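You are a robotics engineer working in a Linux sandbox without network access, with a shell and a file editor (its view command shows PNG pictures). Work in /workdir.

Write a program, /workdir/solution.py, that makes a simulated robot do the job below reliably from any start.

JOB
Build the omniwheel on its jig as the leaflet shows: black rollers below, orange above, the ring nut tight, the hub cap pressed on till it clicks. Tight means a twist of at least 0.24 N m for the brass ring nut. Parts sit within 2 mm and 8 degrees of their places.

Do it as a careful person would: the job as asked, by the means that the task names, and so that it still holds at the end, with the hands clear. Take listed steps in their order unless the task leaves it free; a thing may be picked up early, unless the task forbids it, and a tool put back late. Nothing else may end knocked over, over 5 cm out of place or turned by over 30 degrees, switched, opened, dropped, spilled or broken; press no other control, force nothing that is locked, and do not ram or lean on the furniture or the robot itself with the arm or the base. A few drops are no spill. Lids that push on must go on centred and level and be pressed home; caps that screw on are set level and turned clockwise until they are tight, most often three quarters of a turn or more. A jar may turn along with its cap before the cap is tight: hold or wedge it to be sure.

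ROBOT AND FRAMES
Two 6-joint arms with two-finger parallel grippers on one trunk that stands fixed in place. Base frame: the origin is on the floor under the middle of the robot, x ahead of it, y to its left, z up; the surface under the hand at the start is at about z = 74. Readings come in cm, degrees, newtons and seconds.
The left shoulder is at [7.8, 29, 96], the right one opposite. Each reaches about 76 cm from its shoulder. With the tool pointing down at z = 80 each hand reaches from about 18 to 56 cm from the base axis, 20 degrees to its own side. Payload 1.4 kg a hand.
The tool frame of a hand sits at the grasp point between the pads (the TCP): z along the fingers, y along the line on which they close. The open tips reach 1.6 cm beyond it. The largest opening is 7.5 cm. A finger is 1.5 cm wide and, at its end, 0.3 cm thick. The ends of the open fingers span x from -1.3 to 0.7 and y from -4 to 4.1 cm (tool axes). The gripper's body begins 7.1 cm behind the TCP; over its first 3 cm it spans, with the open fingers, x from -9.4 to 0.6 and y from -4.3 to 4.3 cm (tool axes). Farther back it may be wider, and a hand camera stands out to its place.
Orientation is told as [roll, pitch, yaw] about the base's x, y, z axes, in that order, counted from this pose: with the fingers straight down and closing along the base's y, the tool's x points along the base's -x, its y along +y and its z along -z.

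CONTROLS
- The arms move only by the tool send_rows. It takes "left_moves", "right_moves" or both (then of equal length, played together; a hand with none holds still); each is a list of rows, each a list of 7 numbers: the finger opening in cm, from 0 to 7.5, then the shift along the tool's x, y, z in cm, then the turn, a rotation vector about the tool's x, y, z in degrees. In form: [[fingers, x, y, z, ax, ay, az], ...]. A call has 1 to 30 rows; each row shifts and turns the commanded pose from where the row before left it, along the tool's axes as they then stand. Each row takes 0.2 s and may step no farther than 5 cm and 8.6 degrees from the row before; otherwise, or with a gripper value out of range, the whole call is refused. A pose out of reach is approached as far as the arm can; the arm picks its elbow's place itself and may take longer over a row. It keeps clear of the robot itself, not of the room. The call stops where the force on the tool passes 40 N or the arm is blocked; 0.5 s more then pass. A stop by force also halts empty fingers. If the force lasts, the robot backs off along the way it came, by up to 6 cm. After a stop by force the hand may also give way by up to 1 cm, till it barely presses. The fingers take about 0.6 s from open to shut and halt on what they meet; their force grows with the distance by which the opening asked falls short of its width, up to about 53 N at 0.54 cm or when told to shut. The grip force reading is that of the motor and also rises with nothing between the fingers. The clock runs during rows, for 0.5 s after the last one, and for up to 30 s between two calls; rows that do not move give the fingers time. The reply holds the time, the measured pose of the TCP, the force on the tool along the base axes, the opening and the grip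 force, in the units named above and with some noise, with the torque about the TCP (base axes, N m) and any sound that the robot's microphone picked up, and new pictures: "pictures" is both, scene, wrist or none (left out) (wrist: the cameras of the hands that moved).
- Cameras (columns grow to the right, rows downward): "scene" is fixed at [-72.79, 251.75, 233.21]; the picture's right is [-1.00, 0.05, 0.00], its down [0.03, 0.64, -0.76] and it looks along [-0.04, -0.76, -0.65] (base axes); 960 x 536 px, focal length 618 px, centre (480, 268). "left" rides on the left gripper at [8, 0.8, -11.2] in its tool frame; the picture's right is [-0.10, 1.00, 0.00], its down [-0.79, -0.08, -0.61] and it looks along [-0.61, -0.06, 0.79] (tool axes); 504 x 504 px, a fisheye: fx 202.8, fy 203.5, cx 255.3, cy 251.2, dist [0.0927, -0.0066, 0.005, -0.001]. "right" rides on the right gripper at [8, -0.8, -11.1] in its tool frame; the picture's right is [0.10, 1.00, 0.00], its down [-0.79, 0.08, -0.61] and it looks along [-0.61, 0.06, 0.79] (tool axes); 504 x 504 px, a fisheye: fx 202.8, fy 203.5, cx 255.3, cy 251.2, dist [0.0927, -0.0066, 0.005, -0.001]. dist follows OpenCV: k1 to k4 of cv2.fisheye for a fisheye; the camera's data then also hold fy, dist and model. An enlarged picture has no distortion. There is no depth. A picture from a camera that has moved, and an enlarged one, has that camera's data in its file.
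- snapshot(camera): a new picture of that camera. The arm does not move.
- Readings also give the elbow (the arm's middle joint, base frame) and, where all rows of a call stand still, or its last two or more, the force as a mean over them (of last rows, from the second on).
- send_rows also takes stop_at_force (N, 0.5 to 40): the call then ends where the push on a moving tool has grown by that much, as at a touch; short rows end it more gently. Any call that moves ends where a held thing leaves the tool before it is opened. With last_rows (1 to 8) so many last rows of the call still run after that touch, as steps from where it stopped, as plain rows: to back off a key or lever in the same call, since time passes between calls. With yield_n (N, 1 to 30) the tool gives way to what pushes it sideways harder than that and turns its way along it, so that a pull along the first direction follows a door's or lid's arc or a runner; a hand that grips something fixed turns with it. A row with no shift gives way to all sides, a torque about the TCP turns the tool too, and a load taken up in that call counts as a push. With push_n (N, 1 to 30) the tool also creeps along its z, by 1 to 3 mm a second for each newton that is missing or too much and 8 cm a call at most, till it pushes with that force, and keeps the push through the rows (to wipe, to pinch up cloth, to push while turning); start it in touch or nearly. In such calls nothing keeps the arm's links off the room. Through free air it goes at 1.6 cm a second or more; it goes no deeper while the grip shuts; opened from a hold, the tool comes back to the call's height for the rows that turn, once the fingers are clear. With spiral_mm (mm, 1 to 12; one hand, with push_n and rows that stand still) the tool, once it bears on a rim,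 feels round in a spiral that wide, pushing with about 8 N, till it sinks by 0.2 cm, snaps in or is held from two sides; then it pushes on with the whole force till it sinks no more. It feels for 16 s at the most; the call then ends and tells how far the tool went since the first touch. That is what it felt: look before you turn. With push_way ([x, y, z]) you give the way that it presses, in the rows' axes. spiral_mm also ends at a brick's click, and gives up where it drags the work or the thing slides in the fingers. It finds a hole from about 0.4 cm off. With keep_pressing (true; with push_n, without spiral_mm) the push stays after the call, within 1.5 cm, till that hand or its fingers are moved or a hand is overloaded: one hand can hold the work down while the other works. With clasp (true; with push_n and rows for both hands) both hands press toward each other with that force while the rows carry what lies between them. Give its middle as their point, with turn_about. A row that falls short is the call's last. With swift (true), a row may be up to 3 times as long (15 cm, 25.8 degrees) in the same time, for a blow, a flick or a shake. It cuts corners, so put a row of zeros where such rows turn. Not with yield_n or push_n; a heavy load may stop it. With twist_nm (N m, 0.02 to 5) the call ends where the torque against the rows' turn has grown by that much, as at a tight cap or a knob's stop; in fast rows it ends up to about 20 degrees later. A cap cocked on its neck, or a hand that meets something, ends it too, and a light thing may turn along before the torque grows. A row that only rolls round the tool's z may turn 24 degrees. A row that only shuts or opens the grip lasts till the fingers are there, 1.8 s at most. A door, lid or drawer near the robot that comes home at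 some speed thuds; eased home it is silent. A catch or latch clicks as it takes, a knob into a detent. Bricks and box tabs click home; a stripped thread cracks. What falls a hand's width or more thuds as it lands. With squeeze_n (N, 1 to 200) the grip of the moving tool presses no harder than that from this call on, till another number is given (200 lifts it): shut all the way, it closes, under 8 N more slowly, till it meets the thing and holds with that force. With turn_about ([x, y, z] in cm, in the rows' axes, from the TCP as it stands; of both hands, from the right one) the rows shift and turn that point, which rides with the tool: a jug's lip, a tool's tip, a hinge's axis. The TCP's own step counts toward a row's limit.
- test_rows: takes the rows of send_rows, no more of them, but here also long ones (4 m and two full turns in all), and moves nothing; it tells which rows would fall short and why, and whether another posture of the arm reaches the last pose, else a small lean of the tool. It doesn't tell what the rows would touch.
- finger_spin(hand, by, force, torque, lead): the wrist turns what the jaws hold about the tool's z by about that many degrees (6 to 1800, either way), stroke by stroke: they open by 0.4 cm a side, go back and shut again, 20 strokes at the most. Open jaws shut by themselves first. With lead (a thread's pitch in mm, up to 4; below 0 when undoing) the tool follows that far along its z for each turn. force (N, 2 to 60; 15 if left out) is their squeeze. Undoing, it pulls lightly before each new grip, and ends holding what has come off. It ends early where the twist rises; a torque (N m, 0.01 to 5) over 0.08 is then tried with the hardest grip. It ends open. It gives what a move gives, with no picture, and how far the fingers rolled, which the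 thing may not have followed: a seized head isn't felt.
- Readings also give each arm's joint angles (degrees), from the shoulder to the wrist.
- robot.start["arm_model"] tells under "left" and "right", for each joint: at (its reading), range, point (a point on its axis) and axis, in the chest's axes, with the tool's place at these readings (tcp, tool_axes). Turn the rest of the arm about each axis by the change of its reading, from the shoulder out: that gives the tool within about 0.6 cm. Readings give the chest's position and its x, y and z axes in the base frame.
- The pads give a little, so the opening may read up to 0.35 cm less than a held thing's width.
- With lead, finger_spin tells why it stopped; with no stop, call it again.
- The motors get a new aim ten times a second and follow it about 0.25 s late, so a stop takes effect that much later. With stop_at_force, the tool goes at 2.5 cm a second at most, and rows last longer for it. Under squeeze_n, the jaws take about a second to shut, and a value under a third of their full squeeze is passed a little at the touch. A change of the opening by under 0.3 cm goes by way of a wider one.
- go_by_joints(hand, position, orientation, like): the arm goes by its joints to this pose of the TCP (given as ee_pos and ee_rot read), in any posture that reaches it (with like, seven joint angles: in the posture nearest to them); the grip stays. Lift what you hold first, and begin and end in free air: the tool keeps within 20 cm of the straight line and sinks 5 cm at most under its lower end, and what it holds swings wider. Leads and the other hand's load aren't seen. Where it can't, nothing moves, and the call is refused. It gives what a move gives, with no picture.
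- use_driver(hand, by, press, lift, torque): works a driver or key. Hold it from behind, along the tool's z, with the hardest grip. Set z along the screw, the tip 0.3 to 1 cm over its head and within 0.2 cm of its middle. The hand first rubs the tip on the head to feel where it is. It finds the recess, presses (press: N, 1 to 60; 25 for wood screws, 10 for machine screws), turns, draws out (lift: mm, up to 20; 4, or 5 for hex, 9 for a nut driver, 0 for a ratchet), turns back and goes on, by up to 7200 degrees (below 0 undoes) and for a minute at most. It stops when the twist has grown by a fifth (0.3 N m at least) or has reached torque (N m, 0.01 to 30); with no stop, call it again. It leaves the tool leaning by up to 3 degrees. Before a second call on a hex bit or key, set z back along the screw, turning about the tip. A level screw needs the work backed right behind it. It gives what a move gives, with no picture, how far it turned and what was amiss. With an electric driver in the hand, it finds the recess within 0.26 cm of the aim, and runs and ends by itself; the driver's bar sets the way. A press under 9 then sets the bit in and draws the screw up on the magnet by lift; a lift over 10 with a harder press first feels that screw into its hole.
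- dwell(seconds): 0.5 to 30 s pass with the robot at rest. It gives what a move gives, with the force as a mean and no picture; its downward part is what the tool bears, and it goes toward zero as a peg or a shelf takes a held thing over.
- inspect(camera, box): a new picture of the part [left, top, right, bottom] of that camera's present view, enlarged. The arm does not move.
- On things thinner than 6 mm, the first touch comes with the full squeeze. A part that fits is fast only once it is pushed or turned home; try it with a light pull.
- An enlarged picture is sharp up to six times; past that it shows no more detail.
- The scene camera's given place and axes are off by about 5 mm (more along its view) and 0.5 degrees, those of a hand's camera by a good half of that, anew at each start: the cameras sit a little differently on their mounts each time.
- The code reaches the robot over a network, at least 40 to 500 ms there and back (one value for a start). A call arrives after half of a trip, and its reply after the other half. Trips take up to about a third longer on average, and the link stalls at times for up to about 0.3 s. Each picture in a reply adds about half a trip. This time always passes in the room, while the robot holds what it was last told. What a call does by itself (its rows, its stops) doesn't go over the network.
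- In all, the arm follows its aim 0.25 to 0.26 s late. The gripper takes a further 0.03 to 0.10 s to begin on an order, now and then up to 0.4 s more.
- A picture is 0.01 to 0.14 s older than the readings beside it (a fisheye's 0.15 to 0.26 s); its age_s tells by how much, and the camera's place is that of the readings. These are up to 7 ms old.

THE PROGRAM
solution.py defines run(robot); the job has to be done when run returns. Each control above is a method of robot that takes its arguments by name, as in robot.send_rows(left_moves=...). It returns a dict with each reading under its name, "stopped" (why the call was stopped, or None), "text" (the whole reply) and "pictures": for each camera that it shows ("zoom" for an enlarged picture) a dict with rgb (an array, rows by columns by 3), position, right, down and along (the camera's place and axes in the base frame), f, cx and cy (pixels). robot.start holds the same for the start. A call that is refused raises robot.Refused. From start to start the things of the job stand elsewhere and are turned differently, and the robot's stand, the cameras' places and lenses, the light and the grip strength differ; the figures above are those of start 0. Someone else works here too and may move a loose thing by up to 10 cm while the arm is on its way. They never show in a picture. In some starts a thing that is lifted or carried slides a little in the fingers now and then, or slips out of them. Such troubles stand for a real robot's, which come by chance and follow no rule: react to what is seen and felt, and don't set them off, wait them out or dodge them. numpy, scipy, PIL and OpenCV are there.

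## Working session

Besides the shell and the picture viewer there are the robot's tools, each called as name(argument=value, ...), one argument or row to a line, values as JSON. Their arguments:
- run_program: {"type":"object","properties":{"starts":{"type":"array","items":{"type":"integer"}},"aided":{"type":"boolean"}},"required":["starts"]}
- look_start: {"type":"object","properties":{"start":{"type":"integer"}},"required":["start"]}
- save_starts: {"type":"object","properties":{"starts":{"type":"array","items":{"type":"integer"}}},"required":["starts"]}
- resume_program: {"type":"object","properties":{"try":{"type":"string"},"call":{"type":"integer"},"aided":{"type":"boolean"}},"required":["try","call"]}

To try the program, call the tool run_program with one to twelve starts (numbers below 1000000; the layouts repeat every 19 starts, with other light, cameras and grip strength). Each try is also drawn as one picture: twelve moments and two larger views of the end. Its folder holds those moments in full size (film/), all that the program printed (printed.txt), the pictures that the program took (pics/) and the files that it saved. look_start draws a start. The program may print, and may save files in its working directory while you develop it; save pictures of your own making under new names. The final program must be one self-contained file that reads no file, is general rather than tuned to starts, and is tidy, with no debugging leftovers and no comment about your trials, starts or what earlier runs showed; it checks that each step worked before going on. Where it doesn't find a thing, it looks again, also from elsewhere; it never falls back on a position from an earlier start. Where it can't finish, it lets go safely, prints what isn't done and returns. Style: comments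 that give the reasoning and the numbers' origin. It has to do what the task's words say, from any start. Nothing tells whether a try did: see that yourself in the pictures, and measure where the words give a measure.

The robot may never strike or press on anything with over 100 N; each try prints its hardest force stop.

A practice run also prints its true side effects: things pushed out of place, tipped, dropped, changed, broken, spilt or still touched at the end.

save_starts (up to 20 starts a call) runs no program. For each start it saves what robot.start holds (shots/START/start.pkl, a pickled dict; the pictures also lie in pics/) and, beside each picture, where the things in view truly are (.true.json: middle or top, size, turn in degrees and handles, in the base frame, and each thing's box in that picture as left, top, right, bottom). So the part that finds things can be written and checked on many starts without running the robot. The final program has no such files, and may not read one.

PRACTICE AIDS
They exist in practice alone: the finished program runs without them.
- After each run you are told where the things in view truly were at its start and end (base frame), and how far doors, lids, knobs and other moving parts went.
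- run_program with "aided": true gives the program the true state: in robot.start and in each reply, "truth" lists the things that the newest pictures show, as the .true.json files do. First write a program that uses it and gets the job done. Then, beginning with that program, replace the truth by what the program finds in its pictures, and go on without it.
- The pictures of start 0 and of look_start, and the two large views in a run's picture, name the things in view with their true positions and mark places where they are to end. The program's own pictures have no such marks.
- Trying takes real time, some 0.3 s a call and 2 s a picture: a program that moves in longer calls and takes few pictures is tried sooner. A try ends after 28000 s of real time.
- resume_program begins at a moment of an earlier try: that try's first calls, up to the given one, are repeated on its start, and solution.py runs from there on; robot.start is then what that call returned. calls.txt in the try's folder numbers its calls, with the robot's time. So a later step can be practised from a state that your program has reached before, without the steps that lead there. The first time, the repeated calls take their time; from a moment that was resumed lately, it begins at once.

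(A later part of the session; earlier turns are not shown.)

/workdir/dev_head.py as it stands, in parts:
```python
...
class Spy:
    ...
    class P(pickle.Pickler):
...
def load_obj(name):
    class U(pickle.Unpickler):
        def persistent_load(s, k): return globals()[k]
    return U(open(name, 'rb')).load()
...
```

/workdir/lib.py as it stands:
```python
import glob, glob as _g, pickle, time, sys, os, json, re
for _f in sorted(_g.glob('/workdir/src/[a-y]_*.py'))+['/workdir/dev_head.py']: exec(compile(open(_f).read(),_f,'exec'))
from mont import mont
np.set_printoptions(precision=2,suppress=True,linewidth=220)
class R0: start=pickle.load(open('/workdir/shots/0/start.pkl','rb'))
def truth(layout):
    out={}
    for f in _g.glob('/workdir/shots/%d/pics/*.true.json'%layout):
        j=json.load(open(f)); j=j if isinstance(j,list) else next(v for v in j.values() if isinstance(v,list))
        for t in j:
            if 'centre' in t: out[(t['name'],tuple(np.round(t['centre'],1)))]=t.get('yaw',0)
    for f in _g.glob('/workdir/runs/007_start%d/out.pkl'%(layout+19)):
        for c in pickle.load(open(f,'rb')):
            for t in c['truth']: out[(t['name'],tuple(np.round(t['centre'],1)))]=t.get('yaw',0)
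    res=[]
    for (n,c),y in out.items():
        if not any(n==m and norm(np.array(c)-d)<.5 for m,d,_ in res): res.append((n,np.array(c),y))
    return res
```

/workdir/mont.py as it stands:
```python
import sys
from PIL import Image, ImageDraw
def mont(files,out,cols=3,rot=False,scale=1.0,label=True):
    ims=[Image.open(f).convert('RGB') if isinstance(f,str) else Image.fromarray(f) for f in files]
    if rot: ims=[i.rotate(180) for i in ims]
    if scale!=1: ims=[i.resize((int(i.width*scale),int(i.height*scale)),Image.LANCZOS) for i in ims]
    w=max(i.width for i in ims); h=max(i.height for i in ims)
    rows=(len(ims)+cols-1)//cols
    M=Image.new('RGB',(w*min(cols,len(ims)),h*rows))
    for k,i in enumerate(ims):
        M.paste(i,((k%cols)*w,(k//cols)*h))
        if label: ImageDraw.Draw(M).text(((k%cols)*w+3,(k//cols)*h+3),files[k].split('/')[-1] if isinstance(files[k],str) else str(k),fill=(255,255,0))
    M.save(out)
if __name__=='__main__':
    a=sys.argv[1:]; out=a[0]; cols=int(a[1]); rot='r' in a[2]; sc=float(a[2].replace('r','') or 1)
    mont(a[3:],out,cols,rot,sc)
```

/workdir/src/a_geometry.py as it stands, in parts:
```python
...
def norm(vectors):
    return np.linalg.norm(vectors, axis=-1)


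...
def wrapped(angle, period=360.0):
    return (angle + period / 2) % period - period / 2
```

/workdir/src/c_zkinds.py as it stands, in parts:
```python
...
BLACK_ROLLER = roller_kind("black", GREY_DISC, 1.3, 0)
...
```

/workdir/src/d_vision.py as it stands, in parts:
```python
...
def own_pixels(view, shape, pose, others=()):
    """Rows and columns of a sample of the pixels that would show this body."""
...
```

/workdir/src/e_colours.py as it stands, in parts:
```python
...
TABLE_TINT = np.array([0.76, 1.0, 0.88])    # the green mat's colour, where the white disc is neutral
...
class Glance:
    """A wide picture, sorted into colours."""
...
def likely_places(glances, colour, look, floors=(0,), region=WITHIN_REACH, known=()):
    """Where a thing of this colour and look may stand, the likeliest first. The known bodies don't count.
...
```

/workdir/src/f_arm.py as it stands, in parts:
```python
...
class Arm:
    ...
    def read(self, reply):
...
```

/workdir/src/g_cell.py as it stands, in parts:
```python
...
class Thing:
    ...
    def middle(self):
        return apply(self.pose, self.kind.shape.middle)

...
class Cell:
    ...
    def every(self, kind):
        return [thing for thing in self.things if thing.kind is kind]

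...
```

```bash
cd /workdir && python - <<'EOF'
import re,glob,numpy as np
out={}
for f in glob.glob('runs/03[5-9]_start*/notes.txt'):
    for m in re.finditer(r'measure (.*?) (left|right) .*sup ([\d.]+) col ([\d.]+)',open(f).read()):
        if float(m.group(3))>0.5 and float(m.group(4))>0.2: out.setdefault(m.group(1),[]).append(float(m.group(4)))
for k,v in out.items(): print(k,len(v),sorted(v)[:8],np.median(v))
out={}
for f in glob.glob('runs/03[5-9]_start*/notes.txt'):
    for m in re.finditer(r'refine (.*?) (left|right) True sup ([\d.]+)',open(f).read()): out.setdefault(m.group(1),[]).append(float(m.group(3)))
    for m in re.finditer(r'sits (.*?) \d ([\d.]+)',open(f).read()): out.setdefault('sits '+m.group(1),[]).append(float(m.group(2)))
    for m in re.finditer(r'mount \w+ \w+ ([\d.]+)',open(f).read()): out.setdefault('mount',[]).append(float(m.group(1)))
    for m in re.finditer(r'NUT \S+ ([\d.]+)',open(f).read()): out.setdefault('nut',[]).append(float(m.group(1)))
for k,v in out.items(): print(k,len(v),sorted(v)[:8],np.median(v))
EOF
grep -B6 "lineup none" runs/039_start11[15]/notes.txt | cut -c1-190
```

```text
rack 56 [0.85, 0.86, 0.88, 0.88, 0.88, 0.88, 0.9, 0.91] 0.965
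blue disc 29 [0.98, 1.0, 1.0, 1.0, 1.0, 1.0, 1.0, 1.0] 1.0
hub 30 [0.55, 0.6, 0.61, 0.62, 0.63, 0.67, 0.68, 0.68] 0.775
ring nut 30 [0.46, 0.95, 0.95, 0.98, 0.99, 0.99, 0.99, 0.99] 1.0
hub cap 31 [0.84, 0.85, 0.86, 0.87, 0.88, 0.89, 0.93, 0.94] 0.98
orange roller 204 [0.94, 0.95, 0.95, 0.95, 0.95, 0.95, 0.95, 0.95] 0.97
white disc 28 [0.66, 0.66, 0.68, 0.68, 0.68, 0.71, 0.71, 0.72] 0.775
grey disc 36 [0.34, 0.38, 0.39, 0.63, 0.65, 0.72, 0.76, 0.77] 0.88
black roller 183 [0.32, 0.49, 0.53, 0.65, 0.66, 0.67, 0.71, 0.77] 0.94
hub 56 [0.53, 0.54, 0.55, 0.56, 0.56, 0.56, 0.56, 0.57] 0.6
grey disc 75 [0.57, 0.57, 0.58, 0.58, 0.59, 0.59, 0.59, 0.6] 0.63
black roller 479 [0.44, 0.46, 0.48, 0.48, 0.49, 0.5, 0.5, 0.5] 0.72
white disc 60 [0.57, 0.59, 0.59, 0.59, 0.6, 0.6, 0.6, 0.6] 0.63
orange roller 417 [0.52, 0.52, 0.52, 0.52, 0.52, 0.53, 0.53, 0.53] 0.76
blue disc 62 [0.58, 0.58, 0.58, 0.6, 0.6, 0.62, 0.62, 0.62] 0.67
ring nut 60 [0.52, 0.53, 0.53, 0.53, 0.54, 0.54, 0.54, 0.54] 0.57
hub cap 66 [0.56, 0.57, 0.58, 0.59, 0.6, 0.61, 0.61, 0.62] 0.7
sits hub 28 [0.52, 0.52, 0.53, 0.54, 0.55, 0.56, 0.57, 0.57] 0.61
sits grey disc 29 [0.37, 0.37, 0.42, 0.45, 0.45, 0.46, 0.47, 0.47] 0.52
sits black roller 618 [0.42, 0.42, 0.43, 0.43, 0.43, 0.44, 0.44, 0.44] 0.57
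sits white disc 28 [0.53, 0.54, 0.55, 0.56, 0.58, 0.58, 0.59, 0.59] 0.62
sits orange roller 591 [0.47, 0.48, 0.48, 0.48, 0.48, 0.5, 0.51, 0.51] 0.63
sits blue disc 28 [0.59, 0.6, 0.6, 0.61, 0.62, 0.62, 0.62, 0.63] 0.65
sits ring nut 30 [0.57, 0.6, 0.61, 0.62, 0.62, 0.63, 0.63, 0.63] 0.645
sits hub cap 28 [0.6, 0.61, 0.62, 0.63, 0.64, 0.64, 0.64, 0.64] 0.665
mount 56 [0.74, 0.76, 0.76, 0.77, 0.77, 0.77, 0.77, 0.77] 0.82
nut 364 [0.45, 0.45, 0.46, 0.46, 0.46, 0.47, 0.47, 0.47] 0.565
runs/039_start111/notes.txt-[280 564]     glide [ 0.16 -0.09  0.27] err [-0.03 -0.   -0.01] rot 0.15 F [-1.9 -0.1  0.2] Tz -0.02
runs/039_start111/notes.txt-[281 567]     glide [ 0.03  0.   -1.69] err [-0.16  0.08 -0.07] rot 0.23 F [ 0.   0.5 -0.4] Tz 0.02
runs/039_start111/notes.txt-[282 568]     glide [ 0.16 -0.08  0.07] err [0.01 0.   0.03] rot 0.12 F [-1.   0.9  0.5] Tz -0.03
runs/039_start111/notes.txt-[283 571]    fingers 0 -> 3.08 16.5
runs/039_start111/notes.txt-[285 576]   work True sup [0.5  0.48 0.52 0.52 0.52] off [-0.24  0.06  0.12 -0.32 -0.06 -0.14]
runs/039_start111/notes.txt-[285 576]   held False sup 0.0 off [0. 0. 0. 0. 0. 0.] gap 3.08
runs/039_start111/notes.txt:[285 576] !lineup none
--
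runs/039_start115/notes.txt-[338 588]     glide [-0.03 -0.1   0.18] err [ 0.06  0.06 -0.04] rot 0.14 F [ 1.8 -1.9 -0.4] Tz 0.03
runs/039_start115/notes.txt-[339 590]     glide [-0.06 -0.06 -1.66] err [-0.06  0.17 -0.17] rot 0.52 F [-0.3  0.8 -0.9] Tz 0.0
runs/039_start115/notes.txt-[340 592]     glide [ 0.06 -0.17  0.17] err [-0.01  0.   -0.05] rot 0.21 F [ 0.4 -1.2 -0.2] Tz 0.01
runs/039_start115/notes.txt-[341 594]    fingers 0 -> 3.09 16.4
runs/039_start115/notes.txt-[343 600]   work True sup [0.47 0.45 0.48 0.48 0.48] off [-0.07  0.08  0.11 -0.1  -0.13 -0.03]
runs/039_start115/notes.txt-[343 600]   held False sup 0.0 off [0. 0. 0. 0. 0. 0.] gap 3.08
runs/039_start115/notes.txt:[343 600] !lineup none
```

```bash
cd /workdir && grep -h '!doubt' runs/03[3-9]_start*/notes.txt | cut -c1-110; grep 'sits grey disc 0 0.[34]' runs/03[5-9]_start*/notes.txt | cut -c1-130; python - <<'EOF'
import re,glob,numpy as np
v=[]
for f in glob.glob('runs/03[5-9]_start*/notes.txt'):
    for m in re.finditer(r'\[(\d+) \d+\] +work (\w+) sup \[(.*?)\]',open(f).read()):
        s=[float(x) for x in m.group(3).split()]; v.append((max(s[2:] or s),m.group(2),f[5:-10],m.group(1)))
print(len(v),sorted(v)[:25])
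EOF
grep 'measure ring nut.*col 0.46' runs/03[5-9]_start*/notes.txt; grep -E 'measure black.*sup 0.[5-9].*col 0.(32|49|53)' runs/03[5-9]_start*/notes.txt
```

```text
[223 320] !doubt black roller 5 0.13 0.52 [ 0.13 -0.    0.52 -0.06 16.27 -0.1 ]
[229 328] !doubt black roller 5 0.11 0.33 [ 0.1  -0.01  0.5  -0.04  5.78  3.72]
[247 376] !doubt black roller 1 0.16 0.65 [ -0.04   0.2    0.59   0.01 -10.08   7.23]
[253 384] !doubt black roller 1 0.1 0.62 [ -0.04   0.21   0.61  -0.01 -10.39   7.2 ]
[234 332] !doubt black roller 5 0.12 0.51 [ 0.14  0.    0.52  0.   16.09 -0.1 ]
[241 340] !doubt black roller 5 0.13 0.37 [ 0.07 -0.05  0.46 -0.03 11.54  3.75]
[525 846] !doubt black roller 0 0.15 0.62 [-0.04  0.18  0.62  0.06 -9.7   7.51]
[532 857] !doubt black roller 0 0.14 0.65 [-0.05  0.19  0.61  0.01 -9.79  7.72]
[544 946] !doubt orange roller 5 0.58 0.64 [ 0.37 -0.31 -0.43  0.07 -2.14  1.55]
[309 492] !doubt black roller 5 0.16 0.32 [ 0.    0.01  0.43  0.1   5.84 -0.18]
[316 504] !doubt black roller 5 0.14 0.32 [ 0.03  0.11  0.33  0.06  1.81 -7.24]
[516 868] !doubt orange roller 0 0.08 0.23 [-0.39 -0.3   0.21 -0.17 -1.11  0.35]
[523 878] !doubt orange roller 0 0.2 0.2 [ 0.1   0.38  0.67 -0.02  2.29 -1.29]
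[355 589] !doubt black roller 5 0.15 0.57 [-0.04  0.17  0.82 -0.11 13.22  9.69]
[362 601] !doubt black roller 5 0.09 0.49 [-0.02  0.18  0.82  0.03 12.94  9.59]
runs/037_start13/notes.txt:[127 191]   sits grey disc 0 0.47 0.49 [-0.02  0.    0.06  0.43 -0.38  0.13]
runs/037_start14/notes.txt:[144 216]   sits grey disc 0 0.42 0.42 [-0.06  0.03  0.03  0.52 -0.05 -0.15]
runs/037_start18/notes.txt:[130 184]   sits grey disc 0 0.45 0.45 [ 0.03  0.    0.03 -0.3   0.03 -0.68]
runs/037_start42/notes.txt:[177 279]   sits grey disc 0 0.49 0.49 [0.02 0.   0.02 0.2  0.05 0.73]
runs/037_start7/notes.txt:[227 338]   sits grey disc 0 0.46 0.48 [ 0.02 -0.03 -0.02  0.58 -0.75 -0.02]
runs/038_start100/notes.txt:[161 236]   sits grey disc 0 0.37 0.36 [-0.01  0.01  0.04  1.67  0.92  0.04]
runs/038_start102/notes.txt:[178 274]   sits grey disc 0 0.48 0.49 [-0.02 -0.05 -0.02  0.29 -0.14  0.45]
runs/038_start107/notes.txt:[135 181]   sits grey disc 0 0.48 0.47 [ 0.03 -0.02  0.04 -0.01 -0.52  0.34]
runs/039_start115/notes.txt:[174 286]   sits grey disc 0 0.45 0.48 [-0.02  0.03 -0.03 -0.96 -0.09 -0.52]
runs/039_start116/notes.txt:[155 243]   sits grey disc 0 0.48 0.45 [ 0.02  0.01  0.    0.03 -0.11  1.42]
runs/039_start117/notes.txt:[181 276]   sits grey disc 0 0.37 0.4 [-0.01 -0.03  0.09 -0.64  0.17  0.39]
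runs/039_start118/notes.txt:[152 221]   sits grey disc 0 0.47 0.47 [ 0.01  0.02  0.   -0.37 -0.47 -0.02]
3101 [(0.17, 'False', '035_start18', '248'), (0.19, 'False', '035_start18', '248'), (0.38, 'True', '037_start14', '353'), (0.38, 'True', '039_start114', '350'), (0.39, 'True', '038_start100', '378'), (0.4, 'True', '037_start14', '231'), (0.41, 'True', '037_start0', '497'), (0.41, 'True', '038_start106', '329'), (0.41, 'True', '039_start110', '438'), (0.41, 'True', '039_start111', '204'), (0.42, 'True', '037_start11', '413'), (0.42, 'True', '038_start106', '333'), (0.42, 'True', '039_start116', '381'), (0.43, 'True', '036_start14', '520'), (0.43, 'True', '037_start14', '346'), (0.43, 'True', '037_start7', '424'), (0.43, 'True', '038_start100', '519'), (0.43, 'True', '038_start104', '363'), (0.43, 'True', '038_start107', '454'), (0.43, 'True', '038_start107', '637'), (0.43, 'True', '039_start110', '540'), (0.43, 'True', '039_start114', '398'), (0.44, 'True', '036_start14', '525'), (0.44, 'True', '037_start0', '276'), (0.44, 'True', '037_start0', '328')]
runs/039_start110/notes.txt:[106 140]  measure ring nut right [26. -1. 74.] [25.57 -1.61 74.09] tilt 0.31 sup 0.6 col 0.46
runs/038_start100/notes.txt:[245 380]  measure black roller left [50.24 -2.41 74.26] [50.41 -2.49 75.1 ] tilt 8.87 sup 0.57 col 0.32
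runs/039_start117/notes.txt:[75 89]  measure black roller left [40. 27. 74.] [40.18 26.71 75.34] tilt 58.37 sup 0.68 col 0.53
runs/039_start117/notes.txt:[76 89]  measure black roller left [40.5 32.5 74. ] [40.26 32.39 74.99] tilt 10.59 sup 0.78 col 0.49
```

```bash
cd /workdir && grep "measure ring nut" runs/039_start110/notes.txt | cut -c1-140; python mont.py m.jpg 4 0.75 runs/039_start110/o106_measure.jpg runs/039_start117/o075_measure.jpg runs/039_start117/o076_measure.jpg runs/038_start100/o245_measure.jpg
```

```text
[47 51]  measure ring nut right [25.5 -1.  74. ] [25.61 -1.56 74.02] tilt 0.06 sup 0.41 col 0.36
[106 140]  measure ring nut right [26. -1. 74.] [25.57 -1.61 74.09] tilt 0.31 sup 0.6 col 0.46
```

View /workdir/m.jpg

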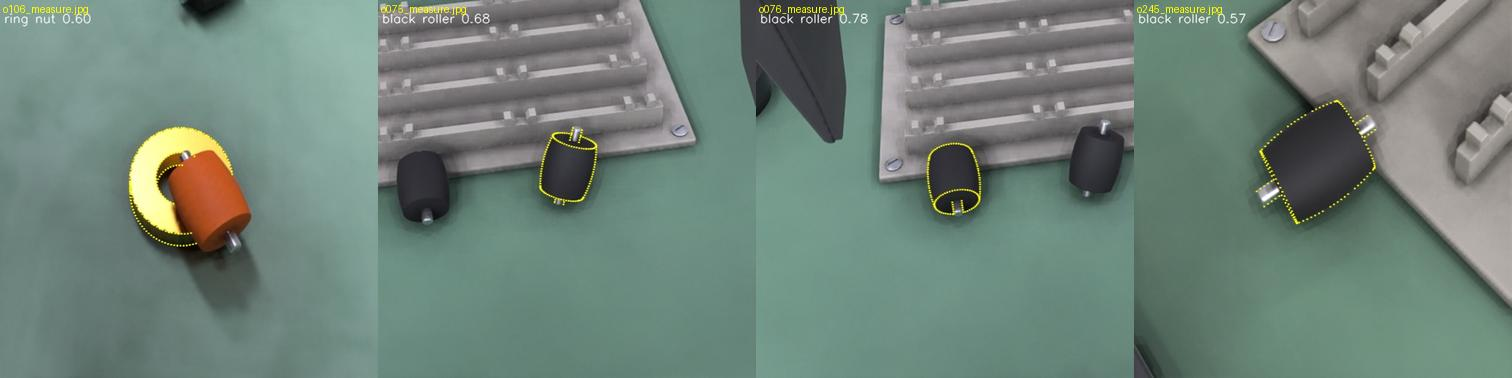

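```bash
cd /workdir && cat > t43.py <<'EOF'
from lib import *
rows=[]
def shares(mat,view,kind,pose,others):
    hue, sat, val = cv2.split(cv2.cvtColor(np.float32(view.smooth / mat * TABLE_TINT), cv2.COLOR_RGB2HSV))
    hue = wrapped(hue - 150) + 150
    green = (np.abs(hue - 150) < 22) & (sat > 0.15) & (val > 0.4)
    light = (cv2.blur(val * green, (71, 71)) + 0.01) / (cv2.blur(np.float32(green), (71, 71)) + 0.01)
    px=own_pixels(view,kind.shape,pose,others)
    plain=(~green&(sat<.3))[px]; v=(val/light)[px]; n=max(len(v),30)
    return [(plain&(v<.58)).sum()/n,(plain&(v<.72)).sum()/n,(plain&(np.minimum(v,val[px])<.58)).sum()/n,(plain&(val[px]/np.maximum(light[px],.85)<.58)).sum()/n]
for f in sorted(glob.glob('runs/03[7-9]_start*/m*.pkl')):
    mat, view, kind, _, place, others, b = load_obj(f)
    if kind is BLACK_ROLLER and b.support>0.36:
        s=shares(mat,view,kind,b.pose,others)
        if s[0]<0.75: print(f[5:],'%.2f'%b.support,b.pose[:3,3],np.array(s))
for f in sorted(glob.glob('runs/03[8-9]_start*/r[0-9]*.pkl')):
    mat, view, kind, _, _, others, pose = load_obj(f)
    if kind is BLACK_ROLLER:
        s=shares(mat,view,kind,pose,others)
        if s[0]<0.7: print(f[5:],pose[:3,3],np.array(s))
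EOF
python t43.py
```

```text
038_start100/m071.pkl 0.48 [58.79 10.65 74.95] [0.49 0.78 0.98 0.74]
038_start100/m073.pkl 0.56 [39.36 15.54 74.9 ] [0.66 0.91 0.96 0.95]
038_start100/m074.pkl 0.76 [41.13  4.72 74.92] [0.65 0.84 0.92 0.68]
038_start100/m163.pkl 0.44 [32.34 -0.54 74.9 ] [0.72 0.97 0.99 0.99]
038_start100/m245.pkl 0.57 [50.41 -2.49 75.1 ] [0.32 0.69 0.73 0.55]
038_start100/m253.pkl 0.81 [50.23 -1.78 74.9 ] [0.67 0.84 0.97 0.84]
038_start102/m056.pkl 0.37 [82.51 -2.13 75.22] [0.34 0.38 0.34 0.34]
039_start115/m080.pkl 0.42 [76.45  7.58 75.43] [0.58 0.81 0.58 0.58]
039_start115/m082.pkl 0.43 [73.7   8.59 77.66] [0.1  0.67 0.1  0.1 ]
039_start117/m075.pkl 0.68 [40.18 26.71 75.34] [0.53 0.78 0.91 0.66]
039_start117/m076.pkl 0.78 [40.26 32.39 74.99] [0.49 0.88 0.97 0.82]
039_start117/m082.pkl 0.64 [48.51  4.63 75.71] [0.71 0.92 0.97 0.94]
038_start100/r163.pkl [32.34 -0.54 74.89] [0.7  0.95 0.97 0.97]
038_start100/r192.pkl [41.12  4.62 74.8 ] [0.42 0.8  0.97 0.78]
038_start100/r218.pkl [39.47 15.5  74.78] [0.59 0.87 0.97 0.95]
038_start100/r245.pkl [50.24 -2.41 75.26] [0.29 0.65 0.71 0.53]
038_start100/r291.pkl [58.79 10.45 74.87] [0.64 0.87 0.97 0.88]
038_start101/r209.pkl [28.19 13.88 75.04] [0. 0. 0. 0.]
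038_start101/r211.pkl [28.19 13.88 75.04] [0. 0. 0. 0.]
038_start103/r271.pkl [53.93 -4.18 75.05] [0. 0. 0. 0.]
038_start103/r272.pkl [53.93 -4.18 75.05] [0. 0. 0. 0.]
039_start116/r304.pkl [67.02 -2.02 75.16] [0. 0. 0. 0.]
039_start116/r305.pkl [67.02 -2.02 75.16] [0. 0. 0. 0.]
039_start117/r183.pkl [33.97 -0.08 74.94] [0.63 0.94 0.97 0.78]
039_start117/r209.pkl [34.27 -6.68 74.86] [0.5  0.8  0.96 0.69]
039_start117/r258.pkl [40.03 26.65 75.41] [0.65 0.95 0.91 0.77]
039_start117/r291.pkl [40.09 32.28 74.97] [0.6  0.85 0.97 0.84]
```

```bash
cd /workdir && cat > t44.py <<'EOF'
import lib
from lib import *
def masks(view,mat):
    hue, sat, val = cv2.split(cv2.cvtColor(np.float32(view.smooth / mat * TABLE_TINT), cv2.COLOR_RGB2HSV))
    hue = wrapped(hue - 150) + 150
    green = (np.abs(hue - 150) < 22) & (sat > 0.15) & (val > 0.4)
    light = (cv2.blur(val * green, (71, 71)) + 0.01) / (cv2.blur(np.float32(green), (71, 71)) + 0.01)
    plain=(~green&(sat<.3)); v=val/light
    return plain&(v<.58), plain&(np.minimum(v,val)<.58)
for d in sorted(glob.glob('runs/03[7-9]_start*')):
    views=load_obj(sorted(glob.glob(d+'/glances*.pkl'))[0]); c=load_obj(sorted(glob.glob(d+'/state*.pkl'))[0])
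    gl=[Glance(v) for v in views]; ms=[masks(g.view,g.mat) for g in gl]; out=[]
    for k in (0,1):
        for g,m in zip(gl,ms): g.masks['black']=m[k]
        L=BLACK_ROLLER.looks[0]; P=likely_places(gl,'black',L,L.floors)
        r=[]
        for t in c.every(BLACK_ROLLER):
            e=norm(P[:,:2]-t.middle[:2]); r.append(int(e.argmin()) if e.min()<2 else 99)
        out.append(sorted(r))
    print(d[5:],out)
EOF
python t44.py
```

```text
037_start0 [[0, 1, 2, 3, 4, 5], [0, 1, 2, 3, 4, 5]]
037_start11 [[0, 1, 2, 3, 4, 6], [0, 1, 2, 3, 5, 6]]
037_start13 [[0, 1, 2, 3, 4, 5], [0, 1, 2, 3, 4, 5]]
037_start14 [[0, 1, 2, 3, 4, 7], [0, 1, 2, 3, 4, 7]]
037_start18 [[0, 1, 2, 3, 4, 5], [0, 1, 2, 3, 4, 5]]
037_start42 [[0, 1, 2, 3, 4, 5], [0, 1, 2, 3, 4, 5]]
037_start46 [[0, 1, 2, 3, 5, 6], [0, 1, 2, 3, 5, 6]]
037_start7 [[0, 1, 2, 3, 4, 5], [0, 1, 2, 3, 4, 5]]
038_start100 [[0, 1, 2, 3, 4, 6], [0, 1, 2, 3, 4, 6]]
038_start101 [[0, 1, 2, 3, 4, 5], [0, 1, 2, 3, 4, 8]]
038_start102 [[0, 1, 2, 3, 6, 7], [0, 1, 2, 3, 6, 7]]
038_start103 [[0, 1, 2, 3, 5, 7], [0, 1, 2, 3, 5, 8]]
038_start104 [[0, 1, 2, 3, 4, 5], [0, 1, 2, 3, 4, 5]]
038_start105 [[0, 1, 2, 3, 4, 5], [0, 1, 2, 3, 4, 5]]
038_start106 [[0, 1, 2, 3, 4, 6], [0, 1, 2, 3, 4, 6]]
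038_start107 [[0, 1, 2, 3, 4, 5], [0, 1, 2, 3, 4, 5]]
038_start108 [[0, 1, 2, 3, 4, 5], [0, 1, 2, 3, 4, 5]]
038_start109 [[0, 1, 2, 3, 4, 8], [0, 1, 2, 3, 4, 8]]
039_start110 [[0, 1, 2, 3, 4, 6], [0, 1, 2, 3, 4, 7]]
039_start111 [[0, 1, 2, 3, 4, 5], [0, 1, 2, 3, 4, 5]]
039_start112 [[0, 1, 2, 3, 4, 5], [0, 1, 2, 3, 4, 5]]
039_start113 [[0, 1, 2, 3, 4, 5], [0, 1, 2, 3, 4, 5]]
039_start114 [[0, 1, 2, 3, 4, 5], [0, 1, 2, 3, 4, 5]]
039_start115 [[0, 1, 2, 3, 4, 8], [0, 1, 2, 3, 4, 9]]
039_start116 [[0, 1, 2, 3, 4, 5], [0, 1, 2, 3, 4, 5]]
039_start117 [[0, 1, 2, 3, 4, 6], [0, 1, 2, 3, 4, 7]]
039_start118 [[0, 1, 2, 3, 4, 5], [0, 1, 2, 3, 4, 5]]
039_start127 [[0, 1, 2, 3, 4, 5], [0, 1, 2, 3, 4, 5]]
```

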